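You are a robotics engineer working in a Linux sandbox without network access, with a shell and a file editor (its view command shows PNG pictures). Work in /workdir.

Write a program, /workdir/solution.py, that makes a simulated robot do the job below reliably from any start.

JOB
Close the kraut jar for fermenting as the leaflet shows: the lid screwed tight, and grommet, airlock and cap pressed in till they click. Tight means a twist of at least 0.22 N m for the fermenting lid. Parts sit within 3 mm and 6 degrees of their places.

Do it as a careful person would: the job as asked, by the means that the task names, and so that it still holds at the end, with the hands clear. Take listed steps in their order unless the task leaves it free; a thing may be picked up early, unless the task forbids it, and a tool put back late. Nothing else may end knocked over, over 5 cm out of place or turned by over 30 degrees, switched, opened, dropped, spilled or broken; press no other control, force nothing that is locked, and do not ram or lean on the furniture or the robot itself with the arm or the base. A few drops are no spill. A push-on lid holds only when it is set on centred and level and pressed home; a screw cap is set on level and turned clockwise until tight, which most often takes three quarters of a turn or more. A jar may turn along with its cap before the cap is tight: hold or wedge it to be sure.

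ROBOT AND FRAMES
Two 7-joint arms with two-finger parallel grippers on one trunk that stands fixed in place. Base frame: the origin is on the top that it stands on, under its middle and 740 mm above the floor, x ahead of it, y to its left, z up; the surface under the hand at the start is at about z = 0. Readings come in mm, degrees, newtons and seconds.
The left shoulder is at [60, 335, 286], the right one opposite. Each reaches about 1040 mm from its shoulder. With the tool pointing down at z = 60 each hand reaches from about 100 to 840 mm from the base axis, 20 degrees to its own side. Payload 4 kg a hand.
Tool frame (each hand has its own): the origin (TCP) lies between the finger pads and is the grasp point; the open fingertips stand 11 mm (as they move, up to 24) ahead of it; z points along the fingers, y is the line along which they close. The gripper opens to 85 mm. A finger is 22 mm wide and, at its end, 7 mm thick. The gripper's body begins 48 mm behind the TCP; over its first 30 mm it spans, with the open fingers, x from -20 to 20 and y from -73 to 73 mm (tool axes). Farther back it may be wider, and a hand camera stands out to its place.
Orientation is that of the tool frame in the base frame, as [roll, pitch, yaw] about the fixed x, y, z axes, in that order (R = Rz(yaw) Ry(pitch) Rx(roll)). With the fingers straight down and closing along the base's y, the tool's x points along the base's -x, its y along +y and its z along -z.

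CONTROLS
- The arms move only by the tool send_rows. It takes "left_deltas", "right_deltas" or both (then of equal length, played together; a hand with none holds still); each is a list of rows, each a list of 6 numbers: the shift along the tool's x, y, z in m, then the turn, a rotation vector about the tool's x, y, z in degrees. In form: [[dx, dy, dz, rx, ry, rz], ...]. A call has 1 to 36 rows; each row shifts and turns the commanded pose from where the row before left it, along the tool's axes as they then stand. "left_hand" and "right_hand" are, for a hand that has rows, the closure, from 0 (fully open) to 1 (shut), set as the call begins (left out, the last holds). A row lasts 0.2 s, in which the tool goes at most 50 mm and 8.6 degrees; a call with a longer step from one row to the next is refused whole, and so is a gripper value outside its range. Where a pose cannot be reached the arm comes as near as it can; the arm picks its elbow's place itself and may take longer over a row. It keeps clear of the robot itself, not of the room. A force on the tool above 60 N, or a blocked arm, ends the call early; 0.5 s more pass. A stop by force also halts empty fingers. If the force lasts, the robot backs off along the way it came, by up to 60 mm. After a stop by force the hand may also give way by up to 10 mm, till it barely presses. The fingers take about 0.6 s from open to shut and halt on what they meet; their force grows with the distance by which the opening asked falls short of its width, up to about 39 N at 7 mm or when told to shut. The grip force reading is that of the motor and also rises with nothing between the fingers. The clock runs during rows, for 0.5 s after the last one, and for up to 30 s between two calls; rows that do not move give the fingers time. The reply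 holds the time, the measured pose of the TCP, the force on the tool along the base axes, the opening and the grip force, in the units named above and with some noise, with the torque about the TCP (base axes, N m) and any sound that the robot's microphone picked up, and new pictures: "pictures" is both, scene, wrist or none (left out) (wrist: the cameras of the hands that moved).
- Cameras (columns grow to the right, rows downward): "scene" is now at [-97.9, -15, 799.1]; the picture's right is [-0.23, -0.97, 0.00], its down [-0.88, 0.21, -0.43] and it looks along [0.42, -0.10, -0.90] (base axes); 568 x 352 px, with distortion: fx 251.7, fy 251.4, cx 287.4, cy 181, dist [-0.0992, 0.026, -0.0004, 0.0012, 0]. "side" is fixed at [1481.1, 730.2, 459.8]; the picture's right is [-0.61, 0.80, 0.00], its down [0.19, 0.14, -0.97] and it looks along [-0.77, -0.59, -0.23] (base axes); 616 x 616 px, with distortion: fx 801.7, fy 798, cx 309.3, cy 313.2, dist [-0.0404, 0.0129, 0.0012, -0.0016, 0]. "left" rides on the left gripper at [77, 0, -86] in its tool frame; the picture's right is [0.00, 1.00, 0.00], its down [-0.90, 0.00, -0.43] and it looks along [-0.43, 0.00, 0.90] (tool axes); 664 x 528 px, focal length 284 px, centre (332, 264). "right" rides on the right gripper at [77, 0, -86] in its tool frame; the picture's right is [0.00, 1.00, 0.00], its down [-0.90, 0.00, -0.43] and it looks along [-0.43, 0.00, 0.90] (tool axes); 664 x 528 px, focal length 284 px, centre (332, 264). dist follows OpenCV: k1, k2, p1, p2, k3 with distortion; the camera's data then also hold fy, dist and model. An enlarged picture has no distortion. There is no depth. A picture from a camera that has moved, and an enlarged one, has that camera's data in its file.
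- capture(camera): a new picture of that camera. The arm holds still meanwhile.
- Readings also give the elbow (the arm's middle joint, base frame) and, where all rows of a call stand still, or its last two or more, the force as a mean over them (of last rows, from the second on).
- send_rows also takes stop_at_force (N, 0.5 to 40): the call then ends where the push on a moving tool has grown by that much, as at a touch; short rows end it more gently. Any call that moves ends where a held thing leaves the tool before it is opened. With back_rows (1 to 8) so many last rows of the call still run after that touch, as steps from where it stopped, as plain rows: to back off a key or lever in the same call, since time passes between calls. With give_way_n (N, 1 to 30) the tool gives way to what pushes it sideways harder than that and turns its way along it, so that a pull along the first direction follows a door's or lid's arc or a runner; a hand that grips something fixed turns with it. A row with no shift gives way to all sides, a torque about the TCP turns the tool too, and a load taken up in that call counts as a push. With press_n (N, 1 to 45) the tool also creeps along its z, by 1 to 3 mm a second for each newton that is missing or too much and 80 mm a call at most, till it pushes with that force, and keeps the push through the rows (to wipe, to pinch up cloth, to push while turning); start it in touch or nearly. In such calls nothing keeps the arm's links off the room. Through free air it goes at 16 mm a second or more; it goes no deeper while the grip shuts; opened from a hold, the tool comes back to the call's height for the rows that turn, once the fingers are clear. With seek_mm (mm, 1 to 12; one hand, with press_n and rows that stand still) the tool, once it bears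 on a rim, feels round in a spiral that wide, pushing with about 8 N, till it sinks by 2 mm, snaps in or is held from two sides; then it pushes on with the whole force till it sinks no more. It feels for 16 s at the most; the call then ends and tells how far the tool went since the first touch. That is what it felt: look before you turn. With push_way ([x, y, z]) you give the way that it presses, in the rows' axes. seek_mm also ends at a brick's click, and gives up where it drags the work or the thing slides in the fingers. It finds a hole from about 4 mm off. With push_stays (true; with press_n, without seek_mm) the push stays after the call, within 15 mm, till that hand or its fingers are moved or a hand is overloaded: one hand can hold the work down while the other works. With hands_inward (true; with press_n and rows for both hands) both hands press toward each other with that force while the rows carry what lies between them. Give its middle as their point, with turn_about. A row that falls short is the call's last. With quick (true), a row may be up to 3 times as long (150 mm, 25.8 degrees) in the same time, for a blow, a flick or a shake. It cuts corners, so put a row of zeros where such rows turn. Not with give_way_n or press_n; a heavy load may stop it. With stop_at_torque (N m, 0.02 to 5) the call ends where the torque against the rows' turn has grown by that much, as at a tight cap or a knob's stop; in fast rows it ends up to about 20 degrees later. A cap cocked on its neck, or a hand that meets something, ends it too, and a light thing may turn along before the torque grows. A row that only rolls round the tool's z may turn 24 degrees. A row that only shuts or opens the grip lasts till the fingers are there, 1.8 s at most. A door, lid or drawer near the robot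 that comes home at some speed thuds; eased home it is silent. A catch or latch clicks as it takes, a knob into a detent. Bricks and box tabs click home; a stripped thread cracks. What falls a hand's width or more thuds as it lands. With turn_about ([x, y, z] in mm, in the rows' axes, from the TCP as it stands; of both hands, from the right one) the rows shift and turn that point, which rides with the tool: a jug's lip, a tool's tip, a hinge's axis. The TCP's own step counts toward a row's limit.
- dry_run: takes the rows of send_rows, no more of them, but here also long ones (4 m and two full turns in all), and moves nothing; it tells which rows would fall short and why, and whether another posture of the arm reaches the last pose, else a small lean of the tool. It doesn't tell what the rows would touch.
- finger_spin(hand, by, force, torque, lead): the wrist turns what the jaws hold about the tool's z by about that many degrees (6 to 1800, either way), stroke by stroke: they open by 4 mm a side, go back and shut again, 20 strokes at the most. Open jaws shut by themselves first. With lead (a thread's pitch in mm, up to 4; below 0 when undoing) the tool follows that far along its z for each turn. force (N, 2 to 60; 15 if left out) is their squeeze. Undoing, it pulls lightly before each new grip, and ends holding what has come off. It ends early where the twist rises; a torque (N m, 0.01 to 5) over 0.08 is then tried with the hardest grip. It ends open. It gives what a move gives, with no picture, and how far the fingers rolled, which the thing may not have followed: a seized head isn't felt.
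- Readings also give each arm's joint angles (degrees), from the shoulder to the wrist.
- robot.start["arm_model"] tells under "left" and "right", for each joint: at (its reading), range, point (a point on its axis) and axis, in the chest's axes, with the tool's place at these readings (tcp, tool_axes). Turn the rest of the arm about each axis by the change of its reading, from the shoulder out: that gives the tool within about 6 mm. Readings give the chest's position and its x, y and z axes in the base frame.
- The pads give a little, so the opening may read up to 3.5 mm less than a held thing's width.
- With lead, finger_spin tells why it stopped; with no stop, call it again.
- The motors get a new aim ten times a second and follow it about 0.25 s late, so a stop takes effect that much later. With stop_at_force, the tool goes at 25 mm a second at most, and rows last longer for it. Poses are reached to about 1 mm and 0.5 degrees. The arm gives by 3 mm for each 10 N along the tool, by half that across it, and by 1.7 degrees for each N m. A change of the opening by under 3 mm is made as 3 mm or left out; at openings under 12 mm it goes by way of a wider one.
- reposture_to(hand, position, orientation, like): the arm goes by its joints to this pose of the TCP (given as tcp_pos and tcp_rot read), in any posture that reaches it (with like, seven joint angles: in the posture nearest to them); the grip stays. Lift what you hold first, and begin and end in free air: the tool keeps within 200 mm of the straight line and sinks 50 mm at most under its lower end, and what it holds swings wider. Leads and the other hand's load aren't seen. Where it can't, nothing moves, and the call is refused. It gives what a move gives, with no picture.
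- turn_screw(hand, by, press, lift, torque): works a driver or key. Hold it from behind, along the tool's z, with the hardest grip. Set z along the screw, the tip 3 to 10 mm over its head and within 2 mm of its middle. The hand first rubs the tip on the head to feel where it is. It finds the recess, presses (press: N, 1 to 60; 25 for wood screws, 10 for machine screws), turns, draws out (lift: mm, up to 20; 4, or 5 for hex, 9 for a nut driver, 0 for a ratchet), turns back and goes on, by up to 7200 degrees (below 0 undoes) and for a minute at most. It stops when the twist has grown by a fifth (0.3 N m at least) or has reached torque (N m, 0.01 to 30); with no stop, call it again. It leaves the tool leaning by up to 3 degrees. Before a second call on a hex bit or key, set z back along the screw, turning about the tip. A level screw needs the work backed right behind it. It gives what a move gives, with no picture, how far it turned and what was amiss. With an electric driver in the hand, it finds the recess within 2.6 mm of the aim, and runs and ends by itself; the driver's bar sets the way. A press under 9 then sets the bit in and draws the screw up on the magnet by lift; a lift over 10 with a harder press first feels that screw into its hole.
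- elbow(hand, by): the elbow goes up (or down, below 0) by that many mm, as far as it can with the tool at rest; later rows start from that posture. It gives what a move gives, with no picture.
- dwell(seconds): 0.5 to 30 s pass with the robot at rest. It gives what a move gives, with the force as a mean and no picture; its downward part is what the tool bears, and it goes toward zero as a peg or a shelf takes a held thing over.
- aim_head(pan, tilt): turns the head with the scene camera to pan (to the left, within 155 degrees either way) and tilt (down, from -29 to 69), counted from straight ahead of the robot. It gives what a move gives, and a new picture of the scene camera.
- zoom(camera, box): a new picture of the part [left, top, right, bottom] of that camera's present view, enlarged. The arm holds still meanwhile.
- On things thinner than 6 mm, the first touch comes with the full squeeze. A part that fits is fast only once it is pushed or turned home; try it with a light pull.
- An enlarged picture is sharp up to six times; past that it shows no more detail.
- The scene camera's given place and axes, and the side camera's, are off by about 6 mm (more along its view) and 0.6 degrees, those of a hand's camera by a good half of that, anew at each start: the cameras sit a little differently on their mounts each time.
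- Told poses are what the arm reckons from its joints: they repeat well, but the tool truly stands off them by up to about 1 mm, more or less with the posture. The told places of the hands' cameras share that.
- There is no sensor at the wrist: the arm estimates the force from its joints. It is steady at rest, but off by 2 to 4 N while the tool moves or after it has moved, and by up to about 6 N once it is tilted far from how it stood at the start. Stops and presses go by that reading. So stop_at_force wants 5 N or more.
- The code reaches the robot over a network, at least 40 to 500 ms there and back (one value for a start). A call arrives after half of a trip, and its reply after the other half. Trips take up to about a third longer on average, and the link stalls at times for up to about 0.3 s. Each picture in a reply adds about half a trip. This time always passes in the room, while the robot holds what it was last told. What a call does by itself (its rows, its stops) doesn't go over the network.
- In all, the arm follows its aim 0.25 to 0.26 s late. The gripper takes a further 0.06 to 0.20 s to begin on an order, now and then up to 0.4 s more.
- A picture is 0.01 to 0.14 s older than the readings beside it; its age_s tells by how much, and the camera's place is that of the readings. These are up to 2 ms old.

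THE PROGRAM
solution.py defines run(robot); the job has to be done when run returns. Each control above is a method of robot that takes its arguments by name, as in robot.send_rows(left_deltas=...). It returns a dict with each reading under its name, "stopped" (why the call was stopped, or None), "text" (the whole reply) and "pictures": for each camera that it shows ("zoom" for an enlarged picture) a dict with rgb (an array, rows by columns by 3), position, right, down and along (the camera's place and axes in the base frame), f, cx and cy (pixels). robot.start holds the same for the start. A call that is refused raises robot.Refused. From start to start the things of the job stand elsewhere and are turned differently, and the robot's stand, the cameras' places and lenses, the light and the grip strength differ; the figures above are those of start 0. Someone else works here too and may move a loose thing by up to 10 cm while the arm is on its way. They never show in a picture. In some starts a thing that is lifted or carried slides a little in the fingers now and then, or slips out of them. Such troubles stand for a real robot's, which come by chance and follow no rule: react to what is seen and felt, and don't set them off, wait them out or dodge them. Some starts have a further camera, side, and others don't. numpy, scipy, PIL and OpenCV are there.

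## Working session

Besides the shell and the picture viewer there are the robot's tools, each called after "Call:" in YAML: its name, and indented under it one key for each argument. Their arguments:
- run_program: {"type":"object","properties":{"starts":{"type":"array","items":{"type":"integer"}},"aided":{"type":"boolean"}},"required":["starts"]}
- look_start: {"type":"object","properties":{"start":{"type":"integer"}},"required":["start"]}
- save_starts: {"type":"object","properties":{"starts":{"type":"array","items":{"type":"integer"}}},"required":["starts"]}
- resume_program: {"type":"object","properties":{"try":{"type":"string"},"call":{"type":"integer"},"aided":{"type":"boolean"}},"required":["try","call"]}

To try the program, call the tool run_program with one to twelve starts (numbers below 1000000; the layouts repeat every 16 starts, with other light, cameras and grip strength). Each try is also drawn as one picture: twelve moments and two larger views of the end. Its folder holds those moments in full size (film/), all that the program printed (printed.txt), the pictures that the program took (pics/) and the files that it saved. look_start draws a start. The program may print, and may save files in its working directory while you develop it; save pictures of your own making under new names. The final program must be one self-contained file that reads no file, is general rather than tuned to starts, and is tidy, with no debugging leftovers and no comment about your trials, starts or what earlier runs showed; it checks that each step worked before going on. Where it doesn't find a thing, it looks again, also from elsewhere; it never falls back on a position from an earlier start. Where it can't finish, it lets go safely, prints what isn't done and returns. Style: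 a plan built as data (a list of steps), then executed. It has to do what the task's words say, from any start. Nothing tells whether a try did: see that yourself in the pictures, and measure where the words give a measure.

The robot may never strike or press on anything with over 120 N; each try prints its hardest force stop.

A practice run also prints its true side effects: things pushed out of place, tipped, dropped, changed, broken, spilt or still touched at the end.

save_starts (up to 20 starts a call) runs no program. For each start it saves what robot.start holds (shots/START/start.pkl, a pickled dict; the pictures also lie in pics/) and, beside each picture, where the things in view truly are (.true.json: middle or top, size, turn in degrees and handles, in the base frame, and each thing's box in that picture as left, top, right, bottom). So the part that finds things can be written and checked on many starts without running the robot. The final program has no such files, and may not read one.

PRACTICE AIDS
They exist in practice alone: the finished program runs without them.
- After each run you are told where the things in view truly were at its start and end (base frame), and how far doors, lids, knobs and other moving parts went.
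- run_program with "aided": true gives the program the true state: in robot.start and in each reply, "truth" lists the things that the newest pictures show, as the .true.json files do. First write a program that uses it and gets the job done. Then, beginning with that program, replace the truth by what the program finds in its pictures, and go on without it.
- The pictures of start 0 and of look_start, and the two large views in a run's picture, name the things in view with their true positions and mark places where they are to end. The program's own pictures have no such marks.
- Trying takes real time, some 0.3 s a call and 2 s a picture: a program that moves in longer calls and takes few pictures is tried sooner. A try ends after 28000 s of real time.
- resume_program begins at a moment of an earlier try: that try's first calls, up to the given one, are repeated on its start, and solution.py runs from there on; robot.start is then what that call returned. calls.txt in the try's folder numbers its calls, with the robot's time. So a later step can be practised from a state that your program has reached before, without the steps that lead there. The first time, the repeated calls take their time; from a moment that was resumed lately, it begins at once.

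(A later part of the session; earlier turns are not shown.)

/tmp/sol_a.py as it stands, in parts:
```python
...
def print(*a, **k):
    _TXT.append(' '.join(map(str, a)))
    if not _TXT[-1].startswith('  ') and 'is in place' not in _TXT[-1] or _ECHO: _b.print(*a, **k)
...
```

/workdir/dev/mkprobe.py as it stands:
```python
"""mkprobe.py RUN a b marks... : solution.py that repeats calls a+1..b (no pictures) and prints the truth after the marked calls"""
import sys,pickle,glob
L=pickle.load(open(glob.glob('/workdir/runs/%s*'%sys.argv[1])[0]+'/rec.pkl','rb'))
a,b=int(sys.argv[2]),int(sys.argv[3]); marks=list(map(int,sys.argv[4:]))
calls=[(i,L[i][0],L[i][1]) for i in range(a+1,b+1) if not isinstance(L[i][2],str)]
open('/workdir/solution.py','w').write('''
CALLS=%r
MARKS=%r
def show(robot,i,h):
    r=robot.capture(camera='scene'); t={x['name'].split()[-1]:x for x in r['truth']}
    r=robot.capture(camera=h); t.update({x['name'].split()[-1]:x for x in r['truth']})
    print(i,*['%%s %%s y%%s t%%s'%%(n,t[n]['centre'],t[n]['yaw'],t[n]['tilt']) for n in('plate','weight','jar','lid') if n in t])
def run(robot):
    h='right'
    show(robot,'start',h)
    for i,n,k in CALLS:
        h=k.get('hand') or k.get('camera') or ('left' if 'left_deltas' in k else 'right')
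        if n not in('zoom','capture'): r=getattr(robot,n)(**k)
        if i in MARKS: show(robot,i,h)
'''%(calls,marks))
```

```bash
cd /workdir; python dev/mkprobe.py 029_start4 130 240 146 158 159 161 163 164 185 195 196 222 237
```

```text
(no output)
```

Call:
resume_program:
  try: "029_start4"
  call: 130
  aided: true

```text
start 4: the program ran to its end; ended at 523 s after 113 calls; force stops 0; side effects: none; picture: runs/030_start4/film.png
truly, at the start (base frame, mm): stemmed press plate middle [537.0, 110.0, 20.0], turned -8.0 degrees; stoneware weight middle [622.0, 31.0, 13.0], turned 27.0 degrees; lip seal middle [630.0, -179.0, 6.0], turned -48.0 degrees; airlock bell middle [426.0, 138.0, 16.0], turned 64.0 degrees; fermenting lid middle [802.0, -106.0, 19.0], turned 118.0 degrees; rubber grommet middle [320.0, -18.0, 10.0], turned 119.0 degrees; airlock cup middle [384.0, -180.0, 19.0], turned -20.0 degrees; airlock cap middle [151.0, -4.0, 7.0], turned 41.0 degrees; fermenting jar leaflet middle [660.0, -374.0, 133.0], turned -179.0 degrees; square kraut jar middle [438.0, -60.0, 68.0], turned 180.0 degrees; airlock block middle [278.0, -110.0, 12.0], turned 180.0 degrees
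truly, at the end (base frame, mm): stemmed press plate middle [437.0, -63.0, 105.0], turned -22.0 degrees; stoneware weight middle [438.0, -63.0, 102.0], turned 5.0 degrees; lip seal middle [438.0, -60.0, 132.0], turned -19.0 degrees; airlock bell middle [426.0, 138.0, 16.0], turned 64.0 degrees; fermenting lid middle [438.0, -60.0, 141.0], turned -54.0 degrees; rubber grommet middle [438.0, -60.0, 160.0], turned 103.0 degrees; airlock cup middle [384.0, -180.0, 19.0], turned -20.0 degrees; airlock cap middle [151.0, -4.0, 7.0], turned 41.0 degrees; square kraut jar middle [438.0, -60.0, 68.0], turned -179.0 degrees; airlock block middle [278.0, -110.0, 12.0], turned 180.0 degrees; fermenting jar leaflet middle [660.0, -374.0, 133.0], turned -179.0 degrees
start plate [438.0, -59.0, 105.0] y-24.0 t0 weight [439.0, -59.0, 102.0] y4.0 t0 jar [438.0, -60.0, 68.0] y-180.0 t0 lid [802.0, -106.0, 19.0] y118.0 t0
146 plate [438.0, -59.0, 105.0] y-24.0 t0 weight [439.0, -59.0, 102.0] y4.0 t0 jar [438.0, -60.0, 68.0] y-180.0 t0 lid [802.0, -106.0, 19.0] y118.0 t0
158 plate [438.0, -59.0, 105.0] y-24.0 t0 weight [439.0, -59.0, 102.0] y4.0 t0 jar [438.0, -60.0, 68.0] y-180.0 t0 lid [802.0, -106.0, 19.0] y118.0 t0
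159 plate [438.0, -59.0, 105.0] y-24.0 t0 weight [439.0, -59.0, 102.0] y4.0 t0 jar [438.0, -60.0, 68.0] y-180.0 t0 lid [802.0, -106.0, 19.0] y118.0 t0
161 plate [438.0, -59.0, 105.0] y-24.0 t0 weight [439.0, -59.0, 102.0] y4.0 t0 jar [438.0, -60.0, 68.0] y-180.0 t0 lid [802.0, -106.0, 19.0] y118.0 t0
163 plate [435.0, -63.0, 105.0] y-22.0 t0 weight [436.0, -63.0, 102.0] y6.0 t0 jar [437.0, -61.0, 68.0] y-180.0 t0 lid [802.0, -106.0, 19.0] y118.0 t0
164 plate [435.0, -63.0, 105.0] y-22.0 t0 weight [436.0, -63.0, 102.0] y6.0 t0 jar [437.0, -61.0, 68.0] y-180.0 t0 lid [802.0, -106.0, 19.0] y118.0 t0
185 plate [437.0, -63.0, 105.0] y-22.0 t0 weight [438.0, -63.0, 102.0] y5.0 t0 jar [437.0, -60.0, 68.0] y-180.0 t0 lid [437.0, -60.0, 147.0] y133.0 t0
195 plate [437.0, -63.0, 105.0] y-22.0 t0 weight [438.0, -63.0, 102.0] y5.0 t0 jar [437.0, -60.0, 68.0] y-180.0 t0 lid [437.0, -60.0, 147.0] y133.0 t0
196 plate [437.0, -63.0, 105.0] y-22.0 t0 weight [438.0, -63.0, 102.0] y5.0 t0 jar [438.0, -60.0, 68.0] y-179.0 t0 lid [438.0, -60.0, 141.0] y-54.0 t0
222 plate [437.0, -63.0, 105.0] y-22.0 t0 weight [438.0, -63.0, 102.0] y5.0 t0 jar [438.0, -60.0, 68.0] y-179.0 t0 lid [438.0, -60.0, 141.0] y-54.0 t0
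237 plate [437.0, -63.0, 105.0] y-22.0 t0 weight [438.0, -63.0, 102.0] y5.0 t0 jar [438.0, -60.0, 68.0] y-179.0 t0 lid [438.0, -60.0, 141.0] y-54.0 t0
```

```bash
cd /workdir; cat > solution.py <<'EOF'
import numpy as np
from scipy.spatial.transform import Rotation as Ro
np.set_printoptions(precision=2,suppress=True,linewidth=200)
def run(robot):
    Z=[0]*6; last=dict(robot.start)
    def go(name,rows,see=False,**k):
        r=robot.send_rows(right_deltas=rows,**k,**({'pictures':'wrist'} if see else {})); last.update(r)
        t={x['name'].split()[-1]:x['centre'][:2] for x in r['truth']} if see else {}
        if see: print(name,r['right_tcp_pos'],r['right_wrist_force'],r['right_finger_gap'],r['right_grip_force'],r.get('heard') or '',str(r['stopped'] or '')[25:50],'plate',t.get('plate'),'jar',t.get('jar'))
    def R(): return Ro.from_euler('xyz',last['right_tcp_rot'],degrees=True).as_matrix()
    def to(p,n=3,see=False,**k):
        d=(np.array(p)-last['right_tcp_pos'])@R()/1000/n
        go('to',[[*d,0,0,0]]*n,see,**k)
    def way(lean):
        inward=np.array([60,-335,0])-np.array(last['right_tcp_pos'])*[1,1,0]; inward/=np.linalg.norm(inward)
        w=(np.array([0,0,-1.])+lean*inward)@R(); return w/np.linalg.norm(w)
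    def press(f,lean=.25,see=False): go('press %d'%f,[Z]*5,see,press_n=f,push_way=way(lean).tolist())
    def again(): to((438.5,-59.5,170)); to((438.5,-59.5,170)); to((438.5,-59.5,152),9,stop_at_force=8)
    print('A original')
    press(9); press(21); press(33); press(45,see=True); press(27,see=True); press(6,see=True); again()
    print('B slow rows up')
    press(21); press(45,see=True); go('up',[[*(-way(.25)*.001),0,0,0]]*34,True); again()
    print('C 30 N only')
    press(15); press(30,see=True); press(6,see=True); again()
    print('D original again')
    press(21); press(45,see=True); press(27); press(6,see=True); again()
    print('E quick up')
    press(21); press(45,see=True); go('up',[[*(-way(.25)*.02),0,0,0]]*3,True)
EOF
```

```text
(no output)
```

Call:
resume_program:
  try: "029_start4"
  call: 157
  aided: true

```text
start 4: the program ran to its end; ended at 411 s after 31 calls; force stops 0; side effects: kraut seal is still touched; picture: runs/031_start4/film.png
truly, at the start (base frame, mm): stemmed press plate middle [537.0, 110.0, 20.0], turned -8.0 degrees; stoneware weight middle [622.0, 31.0, 13.0], turned 27.0 degrees; lip seal middle [630.0, -179.0, 6.0], turned -48.0 degrees; airlock bell middle [426.0, 138.0, 16.0], turned 64.0 degrees; fermenting lid middle [802.0, -106.0, 19.0], turned 118.0 degrees; rubber grommet middle [320.0, -18.0, 10.0], turned 119.0 degrees; airlock cup middle [384.0, -180.0, 19.0], turned -20.0 degrees; airlock cap middle [151.0, -4.0, 7.0], turned 41.0 degrees; fermenting jar leaflet middle [660.0, -374.0, 133.0], turned -179.0 degrees; square kraut jar middle [438.0, -60.0, 68.0], turned 180.0 degrees; airlock block middle [278.0, -110.0, 12.0], turned 180.0 degrees
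truly, at the end (base frame, mm): stemmed press plate middle [439.0, -59.0, 105.0], turned -24.0 degrees; stoneware weight middle [439.0, -58.0, 102.0], turned 4.0 degrees; lip seal middle [438.0, -59.0, 132.0], turned -19.0 degrees; airlock bell middle [426.0, 138.0, 16.0], turned 64.0 degrees; fermenting lid middle [802.0, -106.0, 19.0], turned 118.0 degrees; rubber grommet middle [320.0, -18.0, 10.0], turned 119.0 degrees; airlock cup middle [384.0, -180.0, 19.0], turned -20.0 degrees; airlock cap middle [151.0, -4.0, 7.0], turned 41.0 degrees; square kraut jar middle [438.0, -60.0, 68.0], turned -180.0 degrees; airlock block middle [278.0, -110.0, 12.0], turned 180.0 degrees; fermenting jar leaflet middle [660.0, -374.0, 133.0], turned -179.0 degrees
A original
press 45 [436.0, -60.4, 152.9] [-1.6, -3.2, 48.0] 70.7 23.0   plate [438.0, -59.0] jar [438.0, -60.0]
press 27 [436.7, -60.0, 153.7] [0.3, -1.5, 27.6] 69.1 11.3   plate [438.0, -59.0] jar [438.0, -60.0]
press 6 [435.0, -60.8, 156.3] [1.3, -0.4, 0.3] 66.7 0.1  and): the held thing left plate [438.0, -59.0] jar [438.0, -60.0]
B slow rows up
press 45 [437.1, -59.7, 153.2] [-1.6, -0.1, 45.7] 70.7 21.9   plate [438.0, -59.0] jar [438.0, -60.0]
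up [440.2, -59.2, 156.5] [0.1, 1.5, -0.5] 66.4 0.1  hand): the held thing lef plate [439.0, -59.0] jar [438.0, -60.0]
C 30 N only
press 30 [438.0, -59.3, 153.9] [0.7, -1.8, 30.1] 69.1 11.7   plate [439.0, -59.0] jar [438.0, -60.0]
press 6 [438.8, -59.1, 155.1] [3.0, 1.4, 5.9] 66.4 1.1   plate [439.0, -59.0] jar [438.0, -60.0]
D original again
press 45 [437.1, -59.9, 153.1] [-1.7, -3.6, 46.5] 70.7 22.5   plate [439.0, -59.0] jar [438.0, -60.0]
press 6 [437.9, -59.2, 156.5] [0.1, -0.6, -0.6] 67.2 0.0  and): the held thing left plate [438.0, -59.0] jar [438.0, -60.0]
E quick up
press 45 [437.5, -60.3, 153.0] [-1.9, -2.1, 46.9] 70.7 22.6   plate [439.0, -59.0] jar [438.0, -60.0]
up [438.3, -59.2, 155.4] [0.6, 0.7, 0.9] 65.6 0.0  and): the held thing left plate [439.0, -59.0] jar [438.0, -60.0]
```

```bash
cd /workdir; ls dev; wc -l dev/p*.py; cat dev/build.sh
```

```text
base.py
build.sh
cal01.pkl
calls.py
draw.py
e1.py
e2.py
e3.py
e4.py
e4h.py
e5.py
gaps.py
hdr.py
log_jar0.pkl
log_parts0.pkl
mkprobe.py
mont.py
p0_head.py
p1_geom.py
p2_shapes.py
p2b_parts.py
p3_view.py
p4_find.py
p5_arm.py
p6_room.py
p7_crew.py
p8_job.py
replay.py
show.py
t1.py
t10.py
t2.py
t3.py
t4.py
t5.py
t6.py
t7.py
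t8.py
t9.py
trace.py
util.py
wide0.pkl
wide1.pkl
wide18.pkl
wide20.pkl
wide35.pkl
wide9.pkl
   17 dev/p0_head.py
   88 dev/p1_geom.py
  132 dev/p2_shapes.py
   54 dev/p2b_parts.py
  255 dev/p3_view.py
  224 dev/p4_find.py
  196 dev/p5_arm.py
  266 dev/p6_room.py
  217 dev/p7_crew.py
  353 dev/p8_job.py
 1802 total
#!/bin/sh
# usage: build.sh [dev]
cd /workdir/dev
cat p0_head.py p1_geom.py p2_shapes.py p2b_parts.py p3_view.py p4_find.py p5_arm.py p6_room.py p7_crew.py p8_job.py > /workdir/solution.py
[ "$1" = dev ] && cat trace.py >> /workdir/solution.py
python -m py_compile /workdir/solution.py && wc -l /workdir/solution.py
```

```bash
cd /workdir/dev; cat p0_head.py p1_geom.py p2_shapes.py p2b_parts.py
```

```text
"""Close the kraut jar: plate, weight, seal, lid, grommet, airlock cup, bell and cap, in the leaflet's order.

Lengths are in mm, angles in degrees and forces in N. Things are found by colour and measured by fitting their
outlines to the edges in the pictures. The list PLAN near the end holds the steps that run() carries out.
"""

import heapq
from dataclasses import dataclass
from functools import cached_property
from itertools import product
from typing import Callable

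import cv2
import numpy as np
from scipy.optimize import least_squares
from scipy.spatial.transform import Rotation

# ----------------------------------------------------------------------------- geometry

UP = np.array([0.0, 0.0, 1.0])


def vec(*values):
    return np.array(values, float)


def unit(v):
    return v / max(np.linalg.norm(v), 1e-12)


def heading(degrees):
    return vec(np.cos(np.radians(degrees)), np.sin(np.radians(degrees)), 0)


def bearing(v):
    return float(np.degrees(np.arctan2(v[1], v[0])))


def wrap(degrees):
    return (degrees + 180) % 360 - 180


def angle_between(a, b):
    return float(np.degrees(np.arccos(np.clip(unit(a) @ unit(b), -1, 1))))


def turn(rotation_vector):
    """Rotation matrix of a rotation vector in degrees."""
    return cv2.Rodrigues(np.radians(np.asarray(rotation_vector, float)))[0]


def turn_onto(a, b):
    """The smallest rotation that takes the direction a to the direction b."""
    axis = np.cross(a, b)
    if np.linalg.norm(axis) < 1e-9:
        axis = np.cross(a, vec(0.6, 0.8, 0.01))
    return turn(unit(axis) * angle_between(a, b))


def roll_pitch_yaw(R):
    yaw = bearing(R[:, 0])
    rest = turn(-UP * yaw) @ R
    return [bearing((rest[1, 1], -rest[1, 2])), bearing((rest[0, 0], -rest[2, 0])), yaw]


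class Pose:
    """A rigid placement: origin p (mm) and axes R."""

    def __init__(self, p=(0, 0, 0), R=np.eye(3)):
        self.p, self.R = np.array(p, float), np.array(R, float)

    def __matmul__(self, other):
        return Pose(self.p + self.R @ other.p, self.R @ other.R)

    @property
    def z(self):
        return self.R[:, 2]

    def inverse(self):
        return Pose(-self.R.T @ self.p, self.R.T)

    def carry(self, points):
        return np.asarray(points) @ self.R.T + self.p

    def local(self, points):
        return (np.asarray(points) - self.p) @ self.R

    def shifted(self, by):
        return Pose(self.p + by, self.R)

    def nudged(self, step, about=(0, 0, 0)):
        """Shifted by step[:3] and turned by step[3:] (degrees) about one of its own points."""
        R = turn(step[3:]) @ self.R
        return Pose(self.carry(about) + step[:3] - R @ np.asarray(about, float), R)

    def step_to(self, other):
        return np.r_[other.p - self.p, Rotation.from_matrix(other.R @ self.R.T).as_rotvec(degrees=True)]


def hand_axes(yaw, lean=0.0):
    """Tool axes with the fingers down, the camera toward yaw and the wrist leaning over to the camera's side."""
    x = heading(yaw)
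    return turn(np.cross(UP, x) * lean) @ np.c_[x, np.cross(-UP, x), -UP]


# ----------------------------------------------------------------------------- shapes

def ring(radius, z, count=None, centre=(0, 0)):
    """Points and tangents of a level circle."""
    a = np.linspace(0, 2 * np.pi, count or int(np.clip(radius * 4, 24, 110)), endpoint=False)
    points = np.c_[centre[0] + radius * np.cos(a), centre[1] + radius * np.sin(a), np.full(len(a), float(z))]
    return points, np.c_[-np.sin(a), np.cos(a), 0 * a]


def line(a, b, spacing=2.0):
    """Points and tangents of a straight edge."""
    a, b = np.asarray(a, float), np.asarray(b, float)
    count = max(2, int(np.linalg.norm(b - a) / spacing))
    return a + (np.arange(count)[:, None] + 0.5) / count * (b - a), np.tile(unit(b - a), (count, 1))


def loop(corners, spacing=2.0):
    return [line(a, b, spacing) for a, b in zip(corners, np.roll(corners, -1, 0))]


def joined(curves):
    return np.vstack([c[0] for c in curves]), np.vstack([c[1] for c in curves])


class Shape:
    """A solid with its edges, faces and points spread over its skin, in its own frame, standing on z = 0."""

    edges = faces = skin = None
    radius = height = 0.0

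    def contours(self, eye):
        return []

    @property
    def middle(self):
        return vec(0, 0, self.height / 2)

    def hides(self, points, eye):
        """Which points lie behind the solid as seen from the eye."""
        return np.zeros(len(points), bool)

    def outline(self, eye):
        """The edge points, with their tangents, that the eye can see."""
        points, tangents = joined(self.edges + self.contours(eye))
        seen = ~self.hides(points, eye)
        return points[seen], tangents[seen]


class Round(Shape):
    """A turned part. Its profile lists (radius, z) round the section; a third value marks a soft edge."""

    GRID = 5

    def __init__(self, *profile):
        self.profile = np.array([p[:2] for p in profile], float)
        self.radius, self.height = self.profile.max(0)
        self.edges = [ring(p[0], p[1]) for p in profile if p[0] > 0 and len(p) == 2]
        section = np.zeros((int(self.height * self.GRID) + 9, int(self.radius * self.GRID) + 9), np.uint8)
        corners = self.profile * self.GRID + [0, 4]
        cv2.fillPoly(section, [np.round(corners).astype(np.int32)], 1)
        self.section = cv2.erode(section, np.ones((3, 3), np.uint8)) > 0
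        rings = np.array([ring(r, z, 28)[0] for r, z in self.profile])
        onward = np.roll(rings, -1, 0)
        self.faces = np.stack([rings, np.roll(rings, -1, 1), np.roll(onward, -1, 1), onward], 2).reshape(-1, 4, 3)
        spacing = 1.5 + self.radius / 8
        along = np.vstack([side[0] for side in loop(np.c_[self.profile, 0 * self.profile[:, 0]], spacing)])
        self.skin = np.vstack([ring(r, z, 1 + int(5 * r / spacing))[0] for r, z, _ in along if r > 0])

    def resting(self, place, tilt=0.0, yaw=0.0):
        """Its pose on the table, with the middle over a place and the axis tipped over toward yaw."""
        R = turn(np.cross(UP, heading(yaw)) * tilt)
        lowest = (self.profile @ vec(-np.sin(np.radians(tilt)), R[2, 2])).min()
        return Pose(vec(*(place[:2] - (R @ self.middle)[:2]), -lowest), R)

    def hides(self, points, eye):
        way = eye - points
        way /= np.linalg.norm(way, axis=1, keepdims=True)
        probes = points[:, None] + way[:, None] * np.arange(0.9, np.hypot(2 * self.radius, self.height), 1.4)[:, None]
        rows = np.clip(np.round(probes[..., 2] * self.GRID).astype(int) + 4, 0, self.section.shape[0] - 1)
        columns = np.round(np.hypot(probes[..., 0], probes[..., 1]) * self.GRID).astype(int)
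        return self.section[rows, np.minimum(columns, self.section.shape[1] - 1)].any(1)

    def contours(self, eye):
        curves = []
        for (r, z), (r_next, z_next) in zip(self.profile, np.roll(self.profile, -1, 0)):
            if r == r_next and z_next - z > 4 and 0 < r < np.hypot(*eye[:2]):
                spread = np.degrees(np.arccos(r / np.hypot(*eye[:2])))
                for side in (-spread, spread):
                    foot = r * heading(bearing(eye) + side)
                    curves.append(line(foot + UP * z, foot + UP * z_next, 1.5))
        return curves


class Prism(Shape):
    """A convex plan drawn up to a height, with further edges on or above it."""

    def __init__(self, plan, height, extra=(), foot=True):
        low, high = np.c_[plan, np.zeros(len(plan))], np.c_[plan, np.full(len(plan), float(height))]
        self.radius, self.height = np.linalg.norm(plan, axis=1).max(), height
        self.edges = loop(high) + (loop(low) if foot else []) + list(extra)
        self.faces = [high] + list(np.stack([low, np.roll(low, -1, 0), np.roll(high, -1, 0), high], 1))
        self.skin = np.vstack([np.vstack([side[0] for side in loop(high * [k, k, 1], 8.0)]) for k in (0.3, 0.6, 0.9)])
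        self.normals = np.cross(np.roll(low, -1, 0) - low, UP)[:, :2]
        self.normals /= np.linalg.norm(self.normals, axis=1, keepdims=True)
        self.offsets = (self.normals * plan).sum(1)

    def resting(self, place, tilt=0.0, yaw=0.0):
        return Pose(vec(*place[:2], 0), turn(UP * yaw))

    def hides(self, points, eye):
        normals = np.vstack([np.c_[self.normals, 0 * self.offsets], UP, -UP])
        outside = points @ normals.T - (np.r_[self.offsets, self.height, 0] - 0.3)
        rate = (eye - points) @ normals.T + 1e-9
        leave = np.where(rate > 0, -outside / rate, 1).min(1)
        return np.where(rate < 0, -outside / rate, 0).max(1) < leave


class Board(Shape):
    """A leaning sheet: its lower edge lies along x, and it leans back toward y."""

    def __init__(self, width, depth, height):
        self.radius, self.depth, self.height = width / 2, depth, height
        self.faces = [vec(self.radius, depth, height) * [[-1, 0, 0], [1, 0, 0], [1, 1, 1], [-1, 1, 1]]]
        self.edges = loop(self.faces[0], 8.0)


def square(half, corner=0.0):
    """The plan of a square, its corners rounded by that radius."""
    if not corner:
        return half * np.array([[1.0, 1], [-1, 1], [-1, -1], [1, -1]])
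    return np.array([((half - corner) * 2 ** 0.5 * heading(quarter + 45) + corner * heading(quarter + a))[:2]
                     for quarter in range(0, 360, 90) for a in np.linspace(0, 90, 6)])


# ----------------------------------------------------------------------------- the things of the job

@dataclass(frozen=True)
class Grip:
    """Where the fingers take a part: the height on its axis, the width there and how far the tips reach past."""

    level: float
    width: float
    bite: float
    beside: float = 0.0
    squeeze_to: float = 0.0


@dataclass(frozen=True, eq=False)
class Thing:
    """A thing's look: colour holds ranges of hue, saturation and brightness; tilts are the ways it can rest."""

    name: str
    shape: Shape
    colour: tuple
    tilts: tuple = (0,)
    grip: Grip = None
    dark_hole: bool = False

    @property
    def loose(self):
        return self.grip is not None


SOFT = "soft"
WHITE = ((-60, 300), (0, 0.22), (0.85, 3))
JAR = Thing("jar", Prism(square(44, 20.5), 85, [ring(37, 135), ring(41, 135), ring(37, 106)], foot=False),
            ((-55, 4), (0.2, 0.9), (0.3, 1.6)))
LEAFLET = Thing("leaflet", Board(420, 151, 265), WHITE)
BLOCK = Thing("block", Prism(square(35), 24, [ring(5.75, 24)]), ((20, 32), (0.5, 0.7), (0.6, 1.25)), dark_hole=True)
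PLATE = Thing("plate", Round((0, 0), (33, 0), (33, 4), (6, 4, SOFT), (6, 38.5), (4.5, 40), (0, 40)),
              WHITE, (0, 128), Grip(28, 12, 10))
WEIGHT = Thing("weight", Round((7, 0), (21, 0), (21, 26), (7, 26)),
               ((14, 31), (0.56, 0.95), (0.4, 1.2)), (0, 90), Grip(20, 42, 6), dark_hole=True)
SEAL = Thing("seal", Round((32.5, 0), (35.5, 0), (35.5, 9.5, SOFT), (41, 9.5), (41, 11.5), (32.5, 11.5)),
             ((16, 34), (0.66, 1), (1.0, 3)), (0, 180), Grip(9, 10.8, 6, beside=35.6))
LID = Thing("lid", Round((42, 0), (47, 0), (47, 20), (23, 20), (23, 38), (10.2, 38), (8.9, 36.5), (8.9, 17), (42, 17)),
            ((75, 140), (0.25, 1), (0.2, 1.5)), (0, 180), Grip(30, 46, 7.5))
GROMMET = Thing("grommet", Round((5, 0), (7, 0), (8, 1), (8, 10, SOFT), (14, 10), (14, 20), (6.9, 20), (5.3, 18.5, SOFT)),
                ((-60, 300), (0, 1), (0, 0.48)), (0, 90, 180), Grip(15, 28, 3.5, squeeze_to=23))
CUP = Thing("cup", Round((0, 0), (3.8, 0), (5, 1.2), (5, 20), (19, 20), (19, 70), (16, 70), (16, 22, SOFT), (0, 22)),
            ((-60, 300), (0, 0.26), (0.6, 3)), (90, 180), Grip(47, 38, 12))
BELL = Thing("bell", Round((8.5, 0), (10.9, 0), (10.9, 30.7), (9.7, 32), (0, 32), (0, 29), (8.5, 29)),
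             ((35, 56), (0.52, 1), (0.7, 3)), (0, 90, 180), Grip(26, 22, 6))
CAP = Thing("cap", Round((19.5, 0), (23, 0), (23, 11.7), (21.8, 13), (0, 13), (0, 10), (19.5, 10)),
            ((-12, 17), (0.62, 1), (0.5, 3)), (0, 180), Grip(7, 46, 5))
ON_TABLE = (LID, SEAL, CAP, BELL, PLATE, CUP, GROMMET, BLOCK, WEIGHT)
```

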